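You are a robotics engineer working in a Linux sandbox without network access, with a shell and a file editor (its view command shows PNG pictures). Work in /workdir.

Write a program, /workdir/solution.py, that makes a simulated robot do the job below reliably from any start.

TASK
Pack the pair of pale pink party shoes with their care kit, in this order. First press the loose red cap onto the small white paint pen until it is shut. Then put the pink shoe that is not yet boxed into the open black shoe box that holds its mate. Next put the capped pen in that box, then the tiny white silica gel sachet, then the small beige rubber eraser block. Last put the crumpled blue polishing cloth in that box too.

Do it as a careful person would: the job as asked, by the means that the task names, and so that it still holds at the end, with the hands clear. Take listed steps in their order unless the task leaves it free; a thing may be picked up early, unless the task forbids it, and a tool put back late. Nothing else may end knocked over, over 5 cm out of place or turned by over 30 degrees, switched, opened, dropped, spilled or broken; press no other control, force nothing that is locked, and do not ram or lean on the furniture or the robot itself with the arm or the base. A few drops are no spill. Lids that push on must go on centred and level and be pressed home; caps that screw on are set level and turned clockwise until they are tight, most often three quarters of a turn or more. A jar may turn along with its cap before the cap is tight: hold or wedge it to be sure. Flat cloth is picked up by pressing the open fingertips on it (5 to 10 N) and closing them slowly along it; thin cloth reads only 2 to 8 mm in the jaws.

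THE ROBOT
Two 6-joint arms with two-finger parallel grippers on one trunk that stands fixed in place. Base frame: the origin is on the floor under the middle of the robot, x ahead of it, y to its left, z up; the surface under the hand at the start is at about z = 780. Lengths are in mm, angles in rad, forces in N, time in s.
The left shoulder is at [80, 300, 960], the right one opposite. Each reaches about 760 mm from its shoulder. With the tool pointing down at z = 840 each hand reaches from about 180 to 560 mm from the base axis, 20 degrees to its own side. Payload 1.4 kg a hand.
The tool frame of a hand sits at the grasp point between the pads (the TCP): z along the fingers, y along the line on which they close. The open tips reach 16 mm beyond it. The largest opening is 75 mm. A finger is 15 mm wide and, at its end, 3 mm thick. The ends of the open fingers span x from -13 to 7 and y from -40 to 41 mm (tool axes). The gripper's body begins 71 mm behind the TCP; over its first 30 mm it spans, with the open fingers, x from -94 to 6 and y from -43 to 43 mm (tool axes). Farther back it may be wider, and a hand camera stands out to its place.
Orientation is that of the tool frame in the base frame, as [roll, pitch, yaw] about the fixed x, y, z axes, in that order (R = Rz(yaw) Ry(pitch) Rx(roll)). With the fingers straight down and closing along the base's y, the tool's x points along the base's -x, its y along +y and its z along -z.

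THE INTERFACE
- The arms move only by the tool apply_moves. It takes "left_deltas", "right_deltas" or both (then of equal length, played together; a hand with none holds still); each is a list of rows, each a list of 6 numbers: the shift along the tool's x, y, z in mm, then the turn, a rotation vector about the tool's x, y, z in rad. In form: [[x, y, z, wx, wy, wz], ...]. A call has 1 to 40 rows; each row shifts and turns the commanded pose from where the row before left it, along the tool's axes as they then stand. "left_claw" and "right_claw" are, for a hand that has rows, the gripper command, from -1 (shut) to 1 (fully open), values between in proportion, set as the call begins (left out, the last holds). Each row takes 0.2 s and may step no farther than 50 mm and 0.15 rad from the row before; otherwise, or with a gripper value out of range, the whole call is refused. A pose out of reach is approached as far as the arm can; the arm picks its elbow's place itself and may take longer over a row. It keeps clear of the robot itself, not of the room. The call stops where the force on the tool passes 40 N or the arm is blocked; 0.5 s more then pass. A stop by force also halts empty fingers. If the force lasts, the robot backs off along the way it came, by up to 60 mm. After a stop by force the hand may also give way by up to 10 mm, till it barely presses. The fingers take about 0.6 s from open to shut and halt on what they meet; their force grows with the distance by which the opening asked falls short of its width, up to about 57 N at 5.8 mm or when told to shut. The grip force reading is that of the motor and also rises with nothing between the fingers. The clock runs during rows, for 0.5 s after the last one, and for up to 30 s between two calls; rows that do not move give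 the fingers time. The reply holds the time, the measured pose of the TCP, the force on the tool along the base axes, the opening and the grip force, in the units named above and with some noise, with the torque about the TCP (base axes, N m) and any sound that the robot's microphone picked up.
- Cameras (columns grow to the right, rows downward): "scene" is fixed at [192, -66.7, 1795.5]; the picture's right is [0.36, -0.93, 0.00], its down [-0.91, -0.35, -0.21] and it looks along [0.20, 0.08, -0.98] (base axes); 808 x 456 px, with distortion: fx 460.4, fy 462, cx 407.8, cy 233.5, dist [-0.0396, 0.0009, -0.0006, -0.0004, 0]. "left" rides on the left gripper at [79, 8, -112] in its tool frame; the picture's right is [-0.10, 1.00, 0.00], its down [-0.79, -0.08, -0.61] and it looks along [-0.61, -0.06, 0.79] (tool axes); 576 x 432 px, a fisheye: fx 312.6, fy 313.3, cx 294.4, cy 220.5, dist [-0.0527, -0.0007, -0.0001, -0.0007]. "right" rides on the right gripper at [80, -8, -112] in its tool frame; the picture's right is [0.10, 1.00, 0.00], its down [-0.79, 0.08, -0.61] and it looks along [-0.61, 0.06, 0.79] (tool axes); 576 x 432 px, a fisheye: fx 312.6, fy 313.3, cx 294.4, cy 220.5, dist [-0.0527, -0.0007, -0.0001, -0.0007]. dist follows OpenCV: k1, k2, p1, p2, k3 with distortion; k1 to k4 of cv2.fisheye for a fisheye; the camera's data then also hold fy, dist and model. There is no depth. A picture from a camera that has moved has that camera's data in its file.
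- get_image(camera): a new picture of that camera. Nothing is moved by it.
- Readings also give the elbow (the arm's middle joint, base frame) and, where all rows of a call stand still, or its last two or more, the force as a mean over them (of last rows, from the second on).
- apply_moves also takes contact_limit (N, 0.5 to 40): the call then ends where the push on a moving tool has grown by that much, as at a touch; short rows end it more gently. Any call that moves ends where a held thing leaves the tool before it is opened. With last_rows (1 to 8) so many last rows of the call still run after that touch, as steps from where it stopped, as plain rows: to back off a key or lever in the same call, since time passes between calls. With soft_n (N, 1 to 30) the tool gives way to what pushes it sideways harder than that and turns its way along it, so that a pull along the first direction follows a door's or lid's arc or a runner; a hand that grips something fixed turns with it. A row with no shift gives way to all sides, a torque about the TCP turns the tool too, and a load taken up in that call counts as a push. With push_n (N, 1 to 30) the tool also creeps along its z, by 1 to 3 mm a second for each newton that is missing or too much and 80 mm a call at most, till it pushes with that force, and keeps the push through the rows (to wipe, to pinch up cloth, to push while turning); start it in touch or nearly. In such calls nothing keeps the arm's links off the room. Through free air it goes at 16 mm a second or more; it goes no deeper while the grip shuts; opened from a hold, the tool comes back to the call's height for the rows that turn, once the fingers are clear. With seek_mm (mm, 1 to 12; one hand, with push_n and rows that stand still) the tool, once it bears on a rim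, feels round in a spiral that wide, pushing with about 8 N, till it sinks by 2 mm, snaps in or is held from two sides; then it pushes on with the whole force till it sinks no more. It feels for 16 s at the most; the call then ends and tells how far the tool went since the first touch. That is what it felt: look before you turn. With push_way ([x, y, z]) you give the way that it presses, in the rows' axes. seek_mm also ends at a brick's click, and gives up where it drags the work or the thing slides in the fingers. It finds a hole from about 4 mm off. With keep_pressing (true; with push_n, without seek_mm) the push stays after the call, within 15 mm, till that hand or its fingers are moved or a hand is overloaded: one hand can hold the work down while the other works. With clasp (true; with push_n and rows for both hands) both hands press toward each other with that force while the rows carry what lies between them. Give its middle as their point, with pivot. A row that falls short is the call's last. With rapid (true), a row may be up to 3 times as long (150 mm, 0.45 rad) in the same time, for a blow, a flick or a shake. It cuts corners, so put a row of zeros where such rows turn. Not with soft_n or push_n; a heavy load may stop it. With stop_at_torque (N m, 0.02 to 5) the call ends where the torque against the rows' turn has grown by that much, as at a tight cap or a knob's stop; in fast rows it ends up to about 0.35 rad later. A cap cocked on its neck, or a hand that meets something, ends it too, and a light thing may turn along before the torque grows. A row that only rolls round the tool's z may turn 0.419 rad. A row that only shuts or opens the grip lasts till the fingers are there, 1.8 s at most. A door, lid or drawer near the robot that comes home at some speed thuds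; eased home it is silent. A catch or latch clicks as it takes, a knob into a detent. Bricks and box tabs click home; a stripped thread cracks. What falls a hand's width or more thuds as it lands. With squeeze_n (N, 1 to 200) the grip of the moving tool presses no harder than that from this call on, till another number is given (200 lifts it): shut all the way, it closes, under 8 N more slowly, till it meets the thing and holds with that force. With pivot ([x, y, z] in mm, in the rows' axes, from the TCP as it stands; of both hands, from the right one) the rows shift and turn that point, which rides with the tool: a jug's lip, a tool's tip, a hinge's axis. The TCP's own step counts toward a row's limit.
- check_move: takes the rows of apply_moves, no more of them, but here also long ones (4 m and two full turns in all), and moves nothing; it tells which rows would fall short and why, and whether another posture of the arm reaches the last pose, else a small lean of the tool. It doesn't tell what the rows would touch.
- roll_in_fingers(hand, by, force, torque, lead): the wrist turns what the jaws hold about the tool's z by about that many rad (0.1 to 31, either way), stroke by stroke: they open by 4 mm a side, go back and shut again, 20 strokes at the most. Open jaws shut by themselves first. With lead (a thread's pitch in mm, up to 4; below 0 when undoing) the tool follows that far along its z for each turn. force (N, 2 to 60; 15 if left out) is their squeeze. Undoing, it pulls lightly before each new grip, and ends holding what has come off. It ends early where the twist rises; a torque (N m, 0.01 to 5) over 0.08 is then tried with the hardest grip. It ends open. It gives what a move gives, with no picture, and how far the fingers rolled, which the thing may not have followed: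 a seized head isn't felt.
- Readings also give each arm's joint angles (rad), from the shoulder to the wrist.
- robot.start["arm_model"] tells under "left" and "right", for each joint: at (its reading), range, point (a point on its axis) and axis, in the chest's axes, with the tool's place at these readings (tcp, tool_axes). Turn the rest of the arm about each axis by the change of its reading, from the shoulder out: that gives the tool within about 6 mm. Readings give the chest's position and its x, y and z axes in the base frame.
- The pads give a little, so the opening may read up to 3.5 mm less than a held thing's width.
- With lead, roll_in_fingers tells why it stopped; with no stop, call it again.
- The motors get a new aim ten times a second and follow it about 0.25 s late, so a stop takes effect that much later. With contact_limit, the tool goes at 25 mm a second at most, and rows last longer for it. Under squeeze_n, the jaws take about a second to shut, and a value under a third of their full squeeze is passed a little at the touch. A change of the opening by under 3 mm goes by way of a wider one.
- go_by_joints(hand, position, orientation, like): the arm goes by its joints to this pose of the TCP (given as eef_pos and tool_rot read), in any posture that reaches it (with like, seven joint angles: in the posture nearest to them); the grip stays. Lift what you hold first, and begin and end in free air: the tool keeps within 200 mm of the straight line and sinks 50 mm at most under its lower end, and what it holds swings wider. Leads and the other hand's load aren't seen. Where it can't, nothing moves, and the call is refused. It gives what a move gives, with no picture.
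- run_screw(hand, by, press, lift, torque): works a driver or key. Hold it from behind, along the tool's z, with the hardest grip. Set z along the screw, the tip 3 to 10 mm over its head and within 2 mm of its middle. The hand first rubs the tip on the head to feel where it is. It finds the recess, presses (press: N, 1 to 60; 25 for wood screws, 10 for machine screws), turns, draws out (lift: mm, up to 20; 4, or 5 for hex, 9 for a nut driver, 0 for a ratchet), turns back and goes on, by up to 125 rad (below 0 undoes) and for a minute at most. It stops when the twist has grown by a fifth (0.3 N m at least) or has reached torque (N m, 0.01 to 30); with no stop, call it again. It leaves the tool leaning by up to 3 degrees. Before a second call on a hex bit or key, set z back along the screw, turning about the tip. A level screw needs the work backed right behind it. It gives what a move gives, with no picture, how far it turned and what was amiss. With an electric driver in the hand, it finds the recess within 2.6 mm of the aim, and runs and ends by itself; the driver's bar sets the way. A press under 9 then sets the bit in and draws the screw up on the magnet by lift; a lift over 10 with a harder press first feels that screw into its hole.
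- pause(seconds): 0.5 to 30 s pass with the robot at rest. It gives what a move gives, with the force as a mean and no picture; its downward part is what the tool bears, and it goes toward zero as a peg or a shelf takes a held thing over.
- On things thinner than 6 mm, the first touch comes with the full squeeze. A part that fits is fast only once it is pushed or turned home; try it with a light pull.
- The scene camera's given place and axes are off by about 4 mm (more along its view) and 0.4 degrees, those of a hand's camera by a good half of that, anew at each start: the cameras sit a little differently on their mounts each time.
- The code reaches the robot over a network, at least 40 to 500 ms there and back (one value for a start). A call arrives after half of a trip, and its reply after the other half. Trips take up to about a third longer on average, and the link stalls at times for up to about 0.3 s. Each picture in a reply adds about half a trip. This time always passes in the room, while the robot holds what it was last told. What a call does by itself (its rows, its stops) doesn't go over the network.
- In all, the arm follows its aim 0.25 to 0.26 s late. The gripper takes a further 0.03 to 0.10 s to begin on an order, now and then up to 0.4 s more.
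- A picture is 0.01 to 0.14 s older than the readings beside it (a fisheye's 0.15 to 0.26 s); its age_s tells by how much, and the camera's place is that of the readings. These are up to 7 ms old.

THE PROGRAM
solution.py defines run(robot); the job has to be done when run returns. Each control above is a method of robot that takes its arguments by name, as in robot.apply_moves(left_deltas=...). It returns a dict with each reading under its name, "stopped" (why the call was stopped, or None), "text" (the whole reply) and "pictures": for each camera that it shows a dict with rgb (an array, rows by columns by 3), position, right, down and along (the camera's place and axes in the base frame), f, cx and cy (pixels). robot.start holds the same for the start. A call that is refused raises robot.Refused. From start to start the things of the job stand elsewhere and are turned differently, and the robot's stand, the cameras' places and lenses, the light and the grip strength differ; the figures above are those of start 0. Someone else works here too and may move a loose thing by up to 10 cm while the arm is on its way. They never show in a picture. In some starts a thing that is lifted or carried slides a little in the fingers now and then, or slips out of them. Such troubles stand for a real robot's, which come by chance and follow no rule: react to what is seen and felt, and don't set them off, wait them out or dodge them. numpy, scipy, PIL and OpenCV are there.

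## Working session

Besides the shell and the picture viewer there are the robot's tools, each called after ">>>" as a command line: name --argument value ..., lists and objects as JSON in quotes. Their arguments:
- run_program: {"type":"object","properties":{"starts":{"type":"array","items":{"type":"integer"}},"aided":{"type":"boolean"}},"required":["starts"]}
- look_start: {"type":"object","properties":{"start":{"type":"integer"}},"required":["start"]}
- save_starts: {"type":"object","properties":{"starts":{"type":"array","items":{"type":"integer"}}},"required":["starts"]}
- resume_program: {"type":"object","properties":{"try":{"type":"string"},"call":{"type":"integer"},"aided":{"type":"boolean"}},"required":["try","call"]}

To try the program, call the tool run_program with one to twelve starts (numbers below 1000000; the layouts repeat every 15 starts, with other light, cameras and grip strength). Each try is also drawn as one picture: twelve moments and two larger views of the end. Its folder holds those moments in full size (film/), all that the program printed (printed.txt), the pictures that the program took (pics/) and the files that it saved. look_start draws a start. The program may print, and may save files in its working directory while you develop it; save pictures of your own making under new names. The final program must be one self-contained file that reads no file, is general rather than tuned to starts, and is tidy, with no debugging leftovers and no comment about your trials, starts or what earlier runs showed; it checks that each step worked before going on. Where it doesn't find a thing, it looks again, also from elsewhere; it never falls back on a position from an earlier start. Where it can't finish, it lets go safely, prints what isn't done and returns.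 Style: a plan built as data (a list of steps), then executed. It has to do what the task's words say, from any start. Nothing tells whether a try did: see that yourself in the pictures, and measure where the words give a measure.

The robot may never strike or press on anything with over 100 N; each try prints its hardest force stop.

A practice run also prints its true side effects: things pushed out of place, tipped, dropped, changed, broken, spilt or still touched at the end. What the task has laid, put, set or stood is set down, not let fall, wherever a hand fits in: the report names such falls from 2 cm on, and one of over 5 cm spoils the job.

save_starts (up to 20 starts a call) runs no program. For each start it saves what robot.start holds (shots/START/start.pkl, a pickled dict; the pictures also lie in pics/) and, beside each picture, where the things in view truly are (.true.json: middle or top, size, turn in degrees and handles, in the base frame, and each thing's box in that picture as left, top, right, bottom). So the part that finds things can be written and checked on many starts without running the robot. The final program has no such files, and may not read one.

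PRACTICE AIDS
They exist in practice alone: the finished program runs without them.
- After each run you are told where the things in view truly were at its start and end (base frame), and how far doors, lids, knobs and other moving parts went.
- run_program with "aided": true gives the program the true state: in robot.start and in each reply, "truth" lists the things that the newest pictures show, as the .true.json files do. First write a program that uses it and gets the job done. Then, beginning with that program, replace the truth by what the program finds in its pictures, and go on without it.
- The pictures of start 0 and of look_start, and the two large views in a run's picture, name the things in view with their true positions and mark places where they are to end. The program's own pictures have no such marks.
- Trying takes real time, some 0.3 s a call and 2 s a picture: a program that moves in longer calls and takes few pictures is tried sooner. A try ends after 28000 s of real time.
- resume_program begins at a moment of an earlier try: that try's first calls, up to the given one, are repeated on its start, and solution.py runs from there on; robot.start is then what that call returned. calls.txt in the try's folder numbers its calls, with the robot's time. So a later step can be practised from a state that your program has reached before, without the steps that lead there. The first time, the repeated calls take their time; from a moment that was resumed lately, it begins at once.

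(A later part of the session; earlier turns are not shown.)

```bash
cd /workdir; ls; cat build.sh; cat src/a_head.py; cat src/b_view.py
```

```text
__pycache__
build.sh
dbg.py
dev.py
geo.py
kin.py
lib.py
mont.py
pics
runs
shots
solution.py
src
start0
t1.py
t2.py
t3.py
t4.py
t_scene.py
view
vis.py
#!/bin/bash
cd /workdir; cat src/[a-z]_*.py > lib.py
"""Cap the paint pen, then pack the loose shoe and its care kit into the open shoe box.

Lengths are in mm, angles in rad unless a name says degrees, all in the base frame.
The scene camera tells roughly where a thing is. Each hand then closes in on it with its own
camera, since the fingers lie some millimetres and degrees from where they are read.
"""
from dataclasses import dataclass
from functools import cached_property
from itertools import product

import cv2
import numpy as np
from scipy.spatial.transform import Rotation

TABLE = 780.0
BOX_FLOOR, BOX_RIM = 783.0, 864.0
BOX_INNER = np.array([139.5, 83.0])  # half length, half width
BOX_WALL = 4.0
TIP = 16.0  # how far the fingertips reach beyond the grasp point
UP = np.array([0.0, 0.0, 1.0])
DOWN = np.diag([-1.0, 1.0, -1.0])  # fingers down, camera toward the robot


class Trouble(Exception):
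    """A step did not work out; it may be tried again."""


# ---------------------------------------------------------------- geometry

def unit(v):
    return np.asarray(v, float) / np.linalg.norm(v)


def ramp(x, low, high):
    return np.clip((x - low) / (high - low), 0, 1)


def wrap(angle):
    return (angle + np.pi) % (2 * np.pi) - np.pi


def turn(vector):
    """The matrix of a rotation vector."""
    return cv2.Rodrigues(np.asarray(vector, float))[0]


def turn_vector(matrix):
    return Rotation.from_matrix(matrix).as_rotvec()


def yawed(angle):
    return turn([0, 0, angle])


def pointing_down(yaw, lean_degrees=0.0, bank_degrees=0.0):
    """A tool orientation whose fingers lean away from its camera and bank about its x."""
    return yawed(yaw) @ turn([0, -np.radians(lean_degrees), 0]) @ turn([np.radians(bank_degrees), 0, 0]) @ DOWN


def at_height(point, z):
    return np.array([point[0], point[1], z], float)


@dataclass
class Pose:
    """Where a thing lies on the table, and how well it matched the picture."""
    x: float
    y: float
    yaw: float = 0.0
    score: float = 0.0

    @property
    def xy(self):
        return np.array([self.x, self.y])

    def to_base(self, points):
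        return np.asarray(points, float) @ yawed(self.yaw).T + [self.x, self.y, TABLE]

    def from_base(self, points):
        return (np.asarray(points, float) - [self.x, self.y, TABLE]) @ yawed(self.yaw)

    def distance(self, other):
        return float(np.linalg.norm(self.xy - other.xy))


# ---------------------------------------------------------------- pictures

class View:
    """A picture with its camera, and maps (0 to 1) of the colours that matter."""

    def __init__(self, picture, hidden=()):
        self.position = np.array(picture["position"], float)
        self.axes = np.array([picture["right"], picture["down"], picture["along"]], float)
        self.focal = np.array([picture["f"], picture["fy"]])
        self.centre = np.array([picture["cx"], picture["cy"]])
        self.dist = np.array(picture["dist"], float)
        self.fisheye = picture["model"] == "fisheye"
        self.rgb = cv2.GaussianBlur(np.asarray(picture["rgb"], np.float32), (0, 0), 0.6)
        self.clear = np.ones(self.rgb.shape[:2], np.float32)
        for part in hidden:
            cv2.fillConvexPoly(self.clear, cv2.convexHull(self.pixels(part).astype(np.int32)), 0)
        # Colours are told against the table top's, which takes out the camera's cast and gain.
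        log = np.log(self.rgb + 6)
        tone = np.dstack([log[..., 0] - log[..., 1], log[..., 1] - log[..., 2], log.mean(2)])
        like_table = cv2.inRange(tone, (0.12, 0.04, 4.3), (0.42, 0.42, 9.0)) > 0
        table = np.median(tone[like_table][::5], 0) if like_table.sum() > 500 else (0.25, 0.17, 4.9)
        self.redder, self.yellower, self.lighter = cv2.split((tone - table).astype(np.float32))

    def pixels(self, points):
        q = (np.asarray(points, float) - self.position) @ self.axes.T
        k = self.dist
        if self.fisheye:
            radius = np.maximum(np.hypot(q[..., 0], q[..., 1]), 1e-9)
            angle = np.arctan2(radius, q[..., 2])
            bent = angle * np.polyval([k[3], k[2], k[1], k[0], 1], angle ** 2)
            xy = q[..., :2] * (bent / radius)[..., None]
        else:
            x, y = q[..., 0] / q[..., 2], q[..., 1] / q[..., 2]
            r2 = x * x + y * y
            gain = np.polyval([k[4], k[1], k[0], 1], r2)
            xy = np.stack([x * gain + 2 * k[2] * x * y + k[3] * (r2 + 2 * x * x),
                           y * gain + 2 * k[3] * x * y + k[2] * (r2 + 2 * y * y)], -1)
        return xy * self.focal + self.centre

    @staticmethod
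    def at(image, pixels):
        return cv2.remap(image, pixels.astype(np.float32), None, cv2.INTER_LINEAR)

    def sample(self, image, points):
        """The image's values at a two-dimensional array of points."""
        return self.at(image, self.pixels(points))

    def cast(self, points, z):
        """Where points appear on the level plane at height z."""
        rays = points - self.position
        return self.position + rays * ((z - self.position[2]) / rays[..., 2:])

    @cached_property
    def lit(self):
        return ramp(self.lighter, -0.85, -0.55) * self.clear

    @cached_property
    def white(self):
        return (ramp(-self.redder, 0.07, 0.17) * ramp(-self.yellower, -0.04, 0.03)
                * ramp(self.lighter, -0.5, -0.2) * self.clear)

    @cached_property
    def grey(self):
        return ramp(-self.redder, 0.11, 0.19) * ramp(self.lighter, -1.15, -0.85) * self.clear

    @cached_property
    def red(self):
        return ramp(self.redder, 0.15, 0.5) * ramp(self.rgb[..., 0] - self.rgb[..., 1], 10, 25) * self.clear

    @cached_property
    def blue(self):
        return (ramp(-self.redder, 0.35, 0.6) * ramp(-self.yellower, 0.3, 0.55)
                * ramp(self.rgb[..., 2] - self.rgb[..., 0], 15, 30) * self.clear)

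    @cached_property
    def khaki(self):
        return ramp(-self.redder, 0.05, 0.13) * ramp(self.yellower - self.redder, 0.14, 0.22) * self.lit

    @cached_property
    def tan(self):
        return (ramp(self.yellower - 0.8 * self.redder, 0.04, 0.11) * ramp(self.redder, -0.19, -0.12)
                * ramp(-self.yellower, -0.6, -0.45) * self.lit)

    @cached_property
    def pink(self):
        return ramp(-self.yellower, 0.05, 0.11) * ramp(self.yellower, -0.45, -0.3) * self.lit

    @cached_property
    def bare(self):
        """The table top itself."""
        along, across = self.yellower + 0.4 * self.redder, self.redder - 0.25 * self.yellower
        return ramp(-abs(along - 0.03), -0.2, -0.15) * ramp(-abs(across), -0.09, -0.06) * self.lit


def grid(centre, reach, step, z):
    """A square of points on the level plane at height z."""
    ticks = np.arange(-reach, reach + 0.1, step)
    x, y = np.meshgrid(centre[0] + ticks, centre[1] + ticks, indexing="ij")
    return np.stack([x, y, np.full_like(x, z)], -1)


def band(stations, step, inner=None, margin=0.0):
    """Points on a strip given by stations (along, half width, height).

    With inner, only the border from that far outside the strip up to margin is given.
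    """
    along, half, height = np.array(stations, float).T
    u, v = np.meshgrid(np.arange(along[0] - margin + step / 2, along[-1] + margin, step),
                       (np.arange(-200, 200) + 0.5) * step)
    outside = np.maximum(abs(v) - np.interp(u, along, half), np.maximum(along[0] - u, u - along[-1]))
    keep = outside <= 0 if inner is None else (outside > inner) & (outside <= margin)
    return np.stack([u[keep], v[keep], np.interp(u[keep], along, height)], -1)


class Shape:
    """A thing's looks, as parts (colour, weight, points in the thing's frame).

    A part counts with its weight times the share of its points in sight that have the colour.
    """

    def __init__(self, parts, height, step, yaws_degrees, good):
        self.parts, self.z, self.step, self.good = parts, TABLE + height, step, good
        self.yaws = np.radians(yaws_degrees)
        self.radius = max(np.linalg.norm(points - [0, 0, height], axis=1).max() for _, _, points in parts)

    def scores(self, view, poses):
        x, y, yaw = np.asarray(poses, float).T[..., None]
        total = 0
        for colour, weight, points in self.parts:
            u, v, w = points.T
            placed = np.stack(np.broadcast_arrays(x + u * np.cos(yaw) - v * np.sin(yaw),
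                                                  y + u * np.sin(yaw) + v * np.cos(yaw), TABLE + w), -1)
            uv = view.pixels(placed)
            in_sight = np.maximum(view.at(view.clear, uv).mean(1), 0.6)
            total = total + weight * view.at(getattr(view, colour), uv).mean(1) / in_sight
        return total

    def refine(self, view, pose):
        """Climb to the best match nearby, in ever finer steps."""
        moves = np.array(list(product((0, -1, 1), repeat=3))) * [1, 1, 1.5 / self.radius]
        best, step, score = np.array([pose.x, pose.y, pose.yaw]), self.step, 0
        for _ in range(30):
            scores = self.scores(view, best + moves * step)
            pick = scores.argmax()
            best, score = best + moves[pick] * step, scores[pick]
            if pick == 0:
                step /= 2
                if step < self.step / 10:
                    break
        return Pose(best[0], best[1], wrap(best[2]), float(score))

    def search(self, view, centre, reach, allowed=None, yaws=None):
        """The best match within reach of centre, or None where there is no good one."""
        slant = np.linalg.norm(view.position - at_height(centre, self.z)) / (view.position[2] - self.z)
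        size = int(min(slant, 2.5) * self.radius / self.step) + 1
        plane = grid(centre, (int(reach / self.step) + size) * self.step, self.step, self.z)
        plans = {colour: view.sample(getattr(view, colour), plane) for colour, _, _ in self.parts}
        places = plane[size:-size, size:-size]
        barred = 0 if allowed is None else 9 * ~allowed(places)
        found = []
        for yaw in self.yaws if yaws is None else yaws:
            kernels = {colour: np.zeros((2 * size + 1,) * 2, np.float32) for colour in plans}
            for colour, weight, points in self.parts:
                seen = view.cast(Pose(*centre[:2], yaw).to_base(points), self.z)[:, :2] - centre[:2]
                cells = np.clip(np.rint(seen / self.step).astype(int) + size, 0, 2 * size)
                np.add.at(kernels[colour], tuple(cells.T), weight / len(points))
            scores = sum(cv2.matchTemplate(plans[c], kernels[c], cv2.TM_CCORR) for c in plans) - barred
            found.append(Pose(*places.reshape(-1, 3)[scores.argmax(), :2], yaw, scores.max()))
        found.sort(key=lambda pose: -pose.score)
        best = max((self.refine(view, pose) for pose in found[:3]), key=lambda pose: pose.score)
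        return best if best.score >= self.good else None


def oblong(length, width, height):
    return [(-length / 2, width / 2, height), (length / 2, width / 2, height)]


def column(inner, outer, heights):
    """Level rings stacked on one another."""
    disc = band(oblong(2 * outer, 2 * outer, 0), outer / 4)
    radii = np.linalg.norm(disc, axis=1)
    return np.vstack([disc[(radii >= inner) & (radii <= outer)] + [0, 0, height] for height in heights])


def ahead_of(along, points):
    return points[points[:, 0] > along]


PEN_BODY = [(-45.5, 6.2, 6.2), (24.5, 6.2, 6.2)]
PEN_NECK = [(24.5, 3.5, 6.2), (39, 3.5, 6.2)]
PEN_NIB = [(39, 1.3, 6.2), (46, 1.3, 6.2)]
PEN_CAP = [(24.5, 6.9, 6.9), (56.5, 6.9, 6.9)]
INSOLE = [(-110, 17, 62), (-98, 23, 61), (-72, 25, 55), (-38, 22, 37), (-18, 25, 25), (4, 31, 14), (25, 22, 10)]
VAMP = [(42, 32, 28), (85, 20, 20), (122, 3, 12)]
RIM = oblong(*2 * (BOX_INNER + BOX_WALL), BOX_RIM - TABLE)
ALL_ROUND, HALF_ROUND = np.arange(0, 360, 8), np.arange(0, 180, 12)

PEN = Shape([("white", 0.85, band(PEN_BODY, 2)), ("white", 0.12, band(PEN_NECK, 2)),
             ("red", 0.06, band(PEN_NIB, 1)), ("white", -0.9, band(PEN_BODY + PEN_NECK, 2, 0, 7))],
            height=6, step=2, yaws_degrees=ALL_ROUND, good=0.55)
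CAPPED_PEN = Shape([("white", 0.6, band(PEN_BODY, 2)), ("red", 0.4, band(PEN_CAP, 2)),
                    ("white", -0.6, band(PEN_BODY + PEN_CAP, 2, 0, 7))],
                   height=6, step=2, yaws_degrees=ALL_ROUND, good=0.6)
STANDING_CAP = Shape([("red", 1.3, column(0, 7, np.linspace(0, 32, 7))),
                      ("red", -1, column(9, 14, (-6, 4, 16, 28, 38)))],
                     height=16, step=2, yaws_degrees=[0], good=0.5)
LYING_CAP = Shape([("red", 1, band(oblong(32, 14, 7), 2)), ("red", -1, band(oblong(32, 14, 7), 2, 2, 8))],
                  height=7, step=2, yaws_degrees=HALF_ROUND, good=0.5)
SACHET = Shape([("white", 1, band(oblong(46, 23, 3), 2)), ("white", -1.2, band(oblong(46, 23, 3), 2, 0, 8))],
               height=3, step=2, yaws_degrees=HALF_ROUND, good=0.55)
ERASER = Shape([("khaki", 1, band(oblong(56, 40, 12), 3)), ("khaki", -0.9, band(oblong(56, 40, 12), 3, 0, 9))],
               height=12, step=3, yaws_degrees=HALF_ROUND, good=0.55)
SHOE = Shape([("tan", 0.65, band(INSOLE, 4)), ("tan", -0.6, ahead_of(-85, band(INSOLE, 4, 0, 12))),
              ("pink", 0.35, band(VAMP, 4)), ("pink", -0.3, ahead_of(50, band(VAMP, 4, 2, 14))),
              ("tan", -0.3, band(VAMP, 8))],
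             height=35, step=5, yaws_degrees=ALL_ROUND, good=0.35)
BOX = Shape([("grey", 1, band(RIM, 4, -12, 0)), ("grey", -0.8, band(RIM, 4, 0, 12)), ("grey", 0.3, band(RIM, 16))],
            height=BOX_RIM - TABLE, step=5, yaws_degrees=np.arange(-40, 41, 4), good=0.6)
```

```bash
cd /workdir; cat src/d_arm.py; cat dev.py; cat vis.py
```

```text
# ---------------------------------------------------------------- the arms

def finger_corners(opening, sign):
    """The corners of one wedge-shaped finger, in the tool frame."""
    sections = ((TIP, -9, 3), (-14, -24, 8), (-50, -43, 25), (-70, -55, 26))  # z, rear x, thickness
    return np.array([(x, sign * (opening / 2 + y), z)
                     for z, rear, thickness in sections for x in (rear, 6) for y in (0, thickness)])


def block(xs, ys, zs):
    return np.array(list(product(xs, ys, zs)), float)


def hand_parts(opening):
    """The convex pieces of a hand that its own camera sees."""
    return [finger_corners(opening, 1), finger_corners(opening, -1),
            block((-60, 12), np.linspace(-1, 1, 5) * max(opening / 2 + 27, 46), (-66, -150))]


def hand_points(opening):
    """Points on the outside of a hand with its camera, in the tool frame."""
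    fingers = [finger_corners(opening, sign) for sign in (1, -1)]
    between = [(finger[:-4] + finger[4:]) / 2 for finger in fingers]
    body = block((-94, -70, -44, -20, 6), (-43, -20, 0, 20, 43), (-71,))
    motor = block((-88, -44, 0), (-38, 0, 38), (-105, -150, -190))
    camera = block((45, 62, 82, 102), (-25, 0, 25), (-94, -132))
    return np.vstack(fingers + between + [body, motor, camera])


class Chain:
    """The kinematics of one arm's six moving joints."""

    JOINTS = [0, 1, 3, 4, 5, 6]
    STIFFNESS = np.array([80.0, 80, 80, 10, 10, 10])  # N m per rad

    def __init__(self, start, side):
        model = start["arm_model"][side]
        chest, origin = np.array(start["chest axes"]).T, np.array(start["chest position"])
        self.rest = np.array(model["at"])[self.JOINTS]
        self.low, self.high = np.array(model["range"])[self.JOINTS].T
        self.low[2] = max(self.low[2], 0.3)  # the elbow stays up, short of the stretched arm
        self.points = np.array(model["point"])[self.JOINTS] @ chest.T + origin
        self.axes = np.array([unit(chest @ axis) for axis in np.array(model["axis"])[self.JOINTS]])
        self.tcp = chest @ model["tcp"] + origin
        self.tool = Rotation.from_matrix(chest @ np.array(model["tool_axes"]).T).as_matrix()

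    def links(self, angles):
        """The tool's position and orientation, and the point and axis of each joint."""
        rotation, shift, points, axes = np.eye(3), np.zeros(3), [], []
        for point, axis, change in zip(self.points, self.axes, angles - self.rest):
            points.append(rotation @ point + shift)
            axes.append(rotation @ axis)
            step = turn(axes[-1] * change)
            rotation, shift = step @ rotation, step @ (shift - points[-1]) + points[-1]
        return rotation @ self.tcp + shift, rotation @ self.tool, np.array(points), np.array(axes)

    def pose(self, angles):
        return self.links(angles)[:2]

    def solve(self, position, rotation, seed=None):
        """The joint angles for a pose, or None where it is out of reach."""
        angles = np.array(self.rest if seed is None else seed)
        last = np.inf
        for round_ in range(30):
            tcp, tool, points, axes = self.links(angles)
            error = np.r_[position - tcp, 200 * cv2.Rodrigues(rotation @ tool.T)[0].ravel()]
            size = np.linalg.norm(error)
            if size < 0.05:
                return angles
            if round_ > 5 and size > 0.97 * last:
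                break
            last = size
            jacobian = np.vstack([np.cross(axes, tcp - points).T, 200 * axes.T])
            step = np.linalg.solve(jacobian.T @ jacobian + 25 * np.eye(6), jacobian.T @ error)
            angles = np.clip(angles + step * min(1, 0.6 / abs(step).max()), self.low, self.high)
        return None

    def margin(self, position, rotation):
        """How far the joints stay from their limits at a pose; negative where out of reach."""
        angles = self.solve(position, rotation)
        return -1.0 if angles is None else float(np.minimum(angles - self.low, self.high - angles).min())

    def pushing(self, angles, force, point):
        """The pose to command so that the soft joints, staying at these angles, exert the force."""
        _, _, points, axes = self.links(angles)
        return self.pose(angles + np.cross(axes, point - points) @ force / 1000 / self.STIFFNESS)

import numpy as np, json
from kin import *
from geo import project
np.set_printoptions(precision=2,suppress=True,linewidth=200)
Rz=lambda a:rotm([0,0,np.radians(a)]); Ry=lambda a:rotm([0,np.radians(a),0]); Rx=lambda a:rotm([np.radians(a),0,0])
class Arm:
    def __init__(s,robot,side):
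        s.robot=robot; s.side=side; s.chain=Chain(robot.start,side); s.read(robot.start); s.sync()
    def read(s,r):
        k=s.side; s.r=r; s.p=np.array(r[k+'_eef_pos']); s.R=Rot.from_euler('xyz',r[k+'_tool_rot']).as_matrix()
        s.f=np.array(r[k+'_force']); s.w=r[k+'_gripper_width']; s.q=np.array(r[k+'_joint angles'])[[0,1,3,4,5,6]]
    def sync(s): s.cp,s.cR=s.p.copy(),s.R.copy()
    def rows(s,poses):
        out=[]
        for p,R in poses:
            out.append([float(x) for x in np.r_[s.cR.T@(p-s.cp),rotv(s.cR.T@R)]]); s.cp,s.cR=np.array(p,float),R
        return out
    def play(s,poses,claw=None,**kw):
        rows=s.rows(poses)
        for i in range(0,len(rows),40):
            a={s.side+'_deltas':rows[i:i+40]}
            if claw is not None: a[s.side+'_claw']=float(claw)
            r=s.robot.apply_moves(**a,**kw); s.read(r)
            if r['stopped']: print('  STOP',r['stopped']); s.sync(); break
        return r
    def line(s,p,R=None,step=30,turn=.12):
        R=s.cR if R is None else R; p=np.array(p,float); w=rotv(s.cR.T@R)
        n=max(1,int(np.ceil(max(np.linalg.norm(p-s.cp)/step,np.linalg.norm(w)/turn))))
        return [(s.cp+(p-s.cp)*k/n,s.cR@rotm(w*k/n)) for k in range(1,n+1)]
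    def move(s,p,R=None,step=30,hold=1,**kw):
        L=s.line(p,R,step); return s.play(L+[L[-1]]*hold,**kw)
    def swing(s,p,R,**kw):
        q0=s.chain.ik(s.cp,s.cR,s.q); q1=s.chain.ik(p,R,q0)
        n=int(np.abs(q1-q0).max()/.06)+1
        L=[s.chain.fk(q0+(q1-q0)*k/n) for k in range(1,n)]+[(np.array(p,float),R)]*2
        return s.play(L,**kw)
    def grip(s,w,n=5,**kw): return s.play([(s.cp,s.cR)]*n,claw=max(-1,w/37.5-1),**kw)
    def jitter(s,amp,n=8,ratio=.75):
        p,R=s.cp,s.cR; q=s.chain.ik(p,R,s.q)
        return s.play([s.chain.fk(q+np.array(amp)*(-ratio)**k) for k in range(n)]+[(p,R)])
    def say(s,tag=''):
        q=s.chain.ik(s.cp,s.cR,s.q)
        print(tag,s.side,'t',s.r['t'],'p',s.p,'err',s.p-s.cp,'rot',np.degrees(rotv(s.R@s.cR.T)),'dq',None if q is None else np.round((s.q-q)*1000),'f',s.f,'w',s.w,s.r[s.side+'_gripper_force'])
def pic(robot,c):
    r=robot.get_image(camera=c); return r['pictures'][c],{t['name']:t for t in r.get('truth',[])}
def wrench(A):
    p,R,pts,axs=A.chain.fk(A.q,True); J=np.vstack([np.cross(axs,p-pts).T/1000,axs.T])
    return J.T@np.r_[A.f,A.r[A.side+'_moment']]
J6=[.014,.016,.016,.02,.02,.02]
from vis import *
def gauge(robot,L,R,st):
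    vl=View(pic(robot,'left')[0]); c,T=pic(robot,'right'); vr=View(c)
    a=L.R[:,0]; b=-R.R@st['cap_axis']
    s1,nibL=find_nib(vl,L.p+L.R@st['nib'],a,8)
    s2,nibL,aL=pen_line(vl,nibL,a,.08,40)
    s3,s4,mL,bL=find_mouth(vl,R.p+R.R@st['mouth']+st['shift'],b)
    s5,s6,mR,bR=find_mouth(vr,R.p+R.R@st['mouth'],b,8)
    s7,nibR=find_nib(vr,nibL-st['shift'],a,12); s8,nibR,aR=pen_line(vr,nibR,a)
    nL=unit(np.cross(aL,nibL-vl.pos)); nR=unit(np.cross(bR,mR-vr.pos))
    gap=(mL-nibL)@aL-3.5
    dL=(mL-nibL)@nL; dR=(mR-nibR)@nR
    angL=bL@nL; angR=-aR@nR
    print('scores',np.array([s1,s2,s3,s4,s5,s6,s7,s8]),'gap %.1f dL %.2f dR %.2f angL %.1f angR %.1f'%(gap,dL,dR,np.degrees(angL),np.degrees(angR)))
    A=np.array([nL,nR,aL]); off=np.linalg.solve(A,[dL,dR,gap+3.5]); tilt=np.linalg.solve(A,[angL,angR,0])
    st['shift']=off-(R.p+R.R@st['mouth']-nibL)
    return off-3.5*aL,np.cross(aL,tilt),aL
def tell(robot):
    T=pic(robot,'left')[1]; T.update(pic(robot,'right')[1])
    p,c=T.get('paint pen'),T.get('pen cap'); print('  truth',p,c)
    if p and c: print('  dist',np.linalg.norm(np.array(p['centre'])-c['centre']))
KP=np.array([80,80,80,10,10,10.])
def lean(A,q,F,at):
    p,R,pts,axs=A.chain.fk(q,True)
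    return q+(np.cross(axs,at-pts)@F/1000)/KP
def both(robot,L,R,PL,PR,**kw):
    r=robot.apply_moves(left_deltas=L.rows(PL),right_deltas=R.rows(PR),**kw); L.read(r); R.read(r)
    if r['stopped']: print('  STOP',r['stopped'])
    return r
def extra(r): return [l for l in r['text'].split('\n') if not l.startswith(('left','right','chest','t:'))]
def goto(A,p,R):
    r=A.robot.go_by_joints(hand=A.side,position=[float(x) for x in p],orientation=[float(x) for x in Rot.from_matrix(R).as_euler('xyz')]); A.read(r); A.cp,A.cR=np.array(p,float),R
    if r['stopped']: print('  STOP',r['stopped'])
import numpy as np, cv2
from kin import unit, rotm
TABLE=780.
def ramp(x,lo,hi): return np.clip((x-lo)/(hi-lo),0,1)
class View:
    def __init__(s,pic):
        s.pos=np.array(pic['position'],float); s.axes=np.array([pic['right'],pic['down'],pic['along']],float)
        s.f=np.array([pic['f'],pic['fy']]); s.c=np.array([pic['cx'],pic['cy']]); s.k=np.array(pic['dist'],float); s.fish=pic['model']=='fisheye'
        s.rgb=cv2.GaussianBlur(np.asarray(pic['rgb'],np.float32),(0,0),.6)
        g=np.log(s.rgb+6); t=np.dstack([g[...,0]-g[...,1],g[...,1]-g[...,2],g.mean(2)])
        m=(t[...,2]>4.3)&(t[...,0]>.12)&(t[...,0]<.42)&(t[...,1]>.04)&(t[...,1]<.42)
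        s.ref=np.median(t[m],0); s.tone=(t-s.ref).astype(np.float32)
    def pixels(s,P):
        q=(np.asarray(P,float)-s.pos)@s.axes.T; k=s.k
        if s.fish:
            r=np.hypot(q[...,0],q[...,1]); th=np.arctan2(r,q[...,2]); t2=th*th
            xy=q[...,:2]*(th*(1+t2*(k[0]+t2*(k[1]+t2*(k[2]+t2*k[3]))))/np.maximum(r,1e-9))[...,None]
        else:
            x,y=q[...,0]/q[...,2],q[...,1]/q[...,2]; r2=x*x+y*y; g=1+r2*(k[0]+r2*(k[1]+r2*k[4]))
            xy=np.stack([x*g+2*k[2]*x*y+k[3]*(r2+2*x*x),y*g+k[2]*(r2+2*y*y)+2*k[3]*x*y],-1)
        return xy*s.f+s.c
    def rays(s,uv):
        xy=((np.asarray(uv,float)-s.c)/s.f).reshape(-1,1,2)
        xy=(cv2.fisheye.undistortPoints(xy,np.eye(3),s.k) if s.fish else cv2.undistortPoints(xy,np.eye(3),s.k)).reshape(-1,2)
        d=np.c_[xy,np.ones(len(xy))]@s.axes
        return d/np.linalg.norm(d,axis=1)[:,None]
    def at_height(s,uv,z):
        d=s.rays(uv); return s.pos+d*((z-s.pos[2])/d[:,2])[:,None]
    def sample(s,img,uv,border=0):
        uv=np.asarray(uv,np.float32); shape=uv.shape[:-1]
        m=uv.reshape(-1,shape[-1],2)
        out=cv2.remap(img,m[...,0],m[...,1],cv2.INTER_LINEAR,borderMode=cv2.BORDER_CONSTANT,borderValue=(border,)*4)
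        return out.reshape(shape+img.shape[2:])
    def plan(s,img,centre,half,z,res):
        g=np.arange(-half,half+.1,res); X,Y=np.meshgrid(centre[0]+g,centre[1]+g,indexing='ij')
        P=np.stack([X,Y,np.full_like(X,z)],-1)
        return s.sample(img,s.pixels(P)),P
    def white(s): a,b,v=cv2.split(s.tone); return ramp(-a,.06,.17)*ramp(-b,-.02,.05)*ramp(v,-.25,.05)
    def red(s): return ramp(s.tone[...,0],.25,.6)*ramp(s.rgb[...,0]-s.rgb[...,1],12,25)
def match(view,maps,parts,centre,half,z,res,angles):
    """parts: (map index, weight, u0,u1,v half width)"""
    plans=[view.plan(m,centre,half,z,res) for m in maps]; P=plans[0][1]
    n=int(max(np.hypot(max(abs(p[2]),abs(p[3])),p[4]) for p in parts)/res)+2; g=np.arange(-n,n+1)*res; X,Y=np.meshgrid(g,g,indexing='ij')
    best=(-9,)
    for an in angles:
        U,V=X*np.cos(an)+Y*np.sin(an),-X*np.sin(an)+Y*np.cos(an); K=np.zeros((len(maps),)+X.shape,np.float32)
        for i,w,u0,u1,h in parts:
            k=ramp(U-u0,-res/2,res/2)*ramp(u1-U,-res/2,res/2)*ramp(h-abs(V),-res/2,res/2); K[i]+=w*k/k.sum()
        S=sum(cv2.filter2D(pl[0],-1,k,borderType=cv2.BORDER_CONSTANT) for pl,k in zip(plans,K))
        j=np.unravel_index(S.argmax(),S.shape)
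        if S[j]>best[0]: best=(float(S[j]),P[j],an)
    return best
PEN=[(0,1.4,-45.5,24.5,6),(0,.18,24.5,38.5,4),(0,-1.6,-53,52,13),(1,.08,39,45,1.5)]
def find_pen(view,centre,half):
    maps=[view.white(),view.red()]
    sc,p,an=match(view,maps,PEN,centre,half+55,786,2,np.radians(np.arange(0,360,6)))
    sc,p,an=match(view,maps,PEN,p,62,786,.6,an+np.radians(np.arange(-4,4.1,.7)))
    return sc,p,an
def outline(view,p0,p1,r,n=12):
    a=unit(p1-p0); w=view.pos-p0; e1=w-(w@a)*a; D=np.linalg.norm(e1); e1/=D; e2=np.cross(a,e1); f=np.arccos(min(1,r/D))
    ring=lambda p,ph: p+r*(np.cos(ph)[:,None]*e1+np.sin(ph)[:,None]*e2)
    t=np.linspace(0,1,n); line=p0+t[:,None]*(p1-p0)
    far1=(view.pos-p1)@a>0; far0=(view.pos-p0)@a<0
    return np.vstack([ring(line,np.full(n,f)),ring(p1,np.linspace(f,2*np.pi-f if far1 else -f,n)),ring(line[::-1],np.full(n,-f)),ring(p0,np.linspace(-f,f-2*np.pi if far0 else f,n))])
def draw(view,P,box,ss=4):
    x0,y0,x1,y1=box; m=np.zeros(((y1-y0)*ss,(x1-x0)*ss),np.uint8)
    cv2.fillPoly(m,[np.round((((view.pixels(P)-[x0,y0])+.5)*ss-.5)*16).astype(np.int32)],255,cv2.LINE_8,4)
    return cv2.resize(m,(x1-x0,y1-y0),interpolation=cv2.INTER_AREA)/255.
def find_cap(view,centre,half,free=False):
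    from scipy.optimize import minimize
    red=view.red(); n,lab,st,cen=cv2.connectedComponentsWithStats((red>.5).astype(np.uint8))
    c=[(st[i,4],i) for i in range(1,n) if np.linalg.norm(view.at_height(cen[i],796)[0,:2]-centre[:2])<half]
    i=max(c)[1]; p=view.at_height(cen[i],796)[0]; x,y,w,h=st[i,:4]
    box=(max(x-10,0),max(y-10,0),min(x+w+10,red.shape[1]),min(y+h+10,red.shape[0])); tgt=red[box[1]:box[3],box[0]:box[2]]
    ray=unit(p-view.pos)
    pos=lambda x:p+[x[0],x[1],0]+(ray*x[2]*5 if free else 0)
    cost=lambda x:((draw(view,outline(view,pos(x)-[0,0,16],pos(x)+[0,0,16],7),box)-tgt)**2).sum()/tgt.sum()
    k=3 if free else 2
    r=minimize(cost,np.zeros(k),method='Nelder-Mead',options=dict(initial_simplex=np.vstack([np.zeros(k),np.eye(k)*1.5]),xatol=.03,fatol=1e-4))
    return 1-r.fun,pos(r.x)
def strip(view,img,p,a,s0,s1,half,res=.25):
    n=unit(np.cross(a,p-view.pos)); S=np.arange(s0,s1+.01,res); T=np.arange(-half,half+.01,res)
    P=p+S[:,None,None]*a+T[None,:,None]*n
    return view.sample(img,view.pixels(P)),S,T,n
def box_mean(img,rows,cols): return cv2.blur(img,(cols|1,rows|1),borderType=cv2.BORDER_REPLICATE)
def find_nib(view,p,a,reach=16):
    red=ramp(view.tone[...,0],.15,.55)*ramp(view.rgb[...,0]-view.rgb[...,1],10,25)
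    m,S,T,n=strip(view,red,p,a,-reach-8,reach+8,reach+4)
    core=box_mean(m,24,8); sc=core-(box_mean(m,30,32)*31*33-core*25*9)/(31*33-25*9)*1.5
    i,j=np.unravel_index(sc.argmax(),sc.shape)
    w=m[max(i-18,0):i+19,max(j-10,0):j+11]; w=np.where(w>.25*w.max(),w,0)
    s=(w.sum(1)@S[max(i-18,0):i+19])/w.sum(); t=(w.sum(0)@T[max(j-10,0):j+11])/w.sum()
    return float(sc.max()),p+s*a+t*n
def band(G,S,T,parts,offsets,slopes):
    """best (score, offset, slope); parts: (s0,s1,side offset,weight)"""
    best=np.zeros((len(slopes),len(offsets))); res=T[1]-T[0]
    for k,sl in enumerate(slopes):
        for s0,s1,r,w in parts:
            rows=np.nonzero((S>=s0)&(S<=s1))[0][::2]
            X=((offsets[None]+sl*S[rows,None]+r-T[0])/res).astype(np.float32); Y=np.repeat(rows[:,None],len(offsets),1).astype(np.float32)
            best[k]+=w*cv2.remap(G,X,Y,cv2.INTER_LINEAR).sum(0)*res*2
    k,j=np.unravel_index(best.argmax(),best.shape)
    return best[k,j],offsets[j],slopes[k]
def find_mouth(view,p,a,reach=16,length=22):
    red=ramp(view.tone[...,0],.05,.75)*ramp(view.rgb[...,0]-view.rgb[...,1],5,20)
    m,S,T,n=strip(view,red,p,a,-reach-6,reach+length,reach+8)
    B=box_mean(m,20,44); sc=B[20:]-B[:-20]; i,j=np.unravel_index(sc.argmax(),sc.shape)
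    s=S[i+10]; q=p+s*a+T[j]*n
    m,S,T,n=strip(view,red,q,a,-6,length+1,16)
    G=cv2.Sobel(m,cv2.CV_32F,1,0,ksize=3)/2
    sc2,t,sl=band(G,S,T,[(2,length,-6.9,1),(2,length,6.9,-1)],np.arange(-4,4,.1),np.arange(-.22,.22,.005))
    return float(sc.max()),sc2,q+t*n,unit(a+sl*n)
def pen_line(view,nib,a,reach=.2,length=70,slack=1.):
    m,S,T,n=strip(view,np.log(view.rgb+10),nib,a,-length-1,0,24)
    G=np.minimum(np.linalg.norm(cv2.Sobel(m,cv2.CV_32F,1,0,ksize=3)/2,axis=2),.5)
    sc,t,sl=band(G,S,T,[(-length,-20,-6.2,1),(-length,-20,6.2,1),(-14,-5,-3.5,1),(-14,-5,3.5,1)],np.arange(-slack,slack+.01,.1),np.arange(-reach,reach,.004))
    return sc,nib+t*n,unit(a+sl*n)
```

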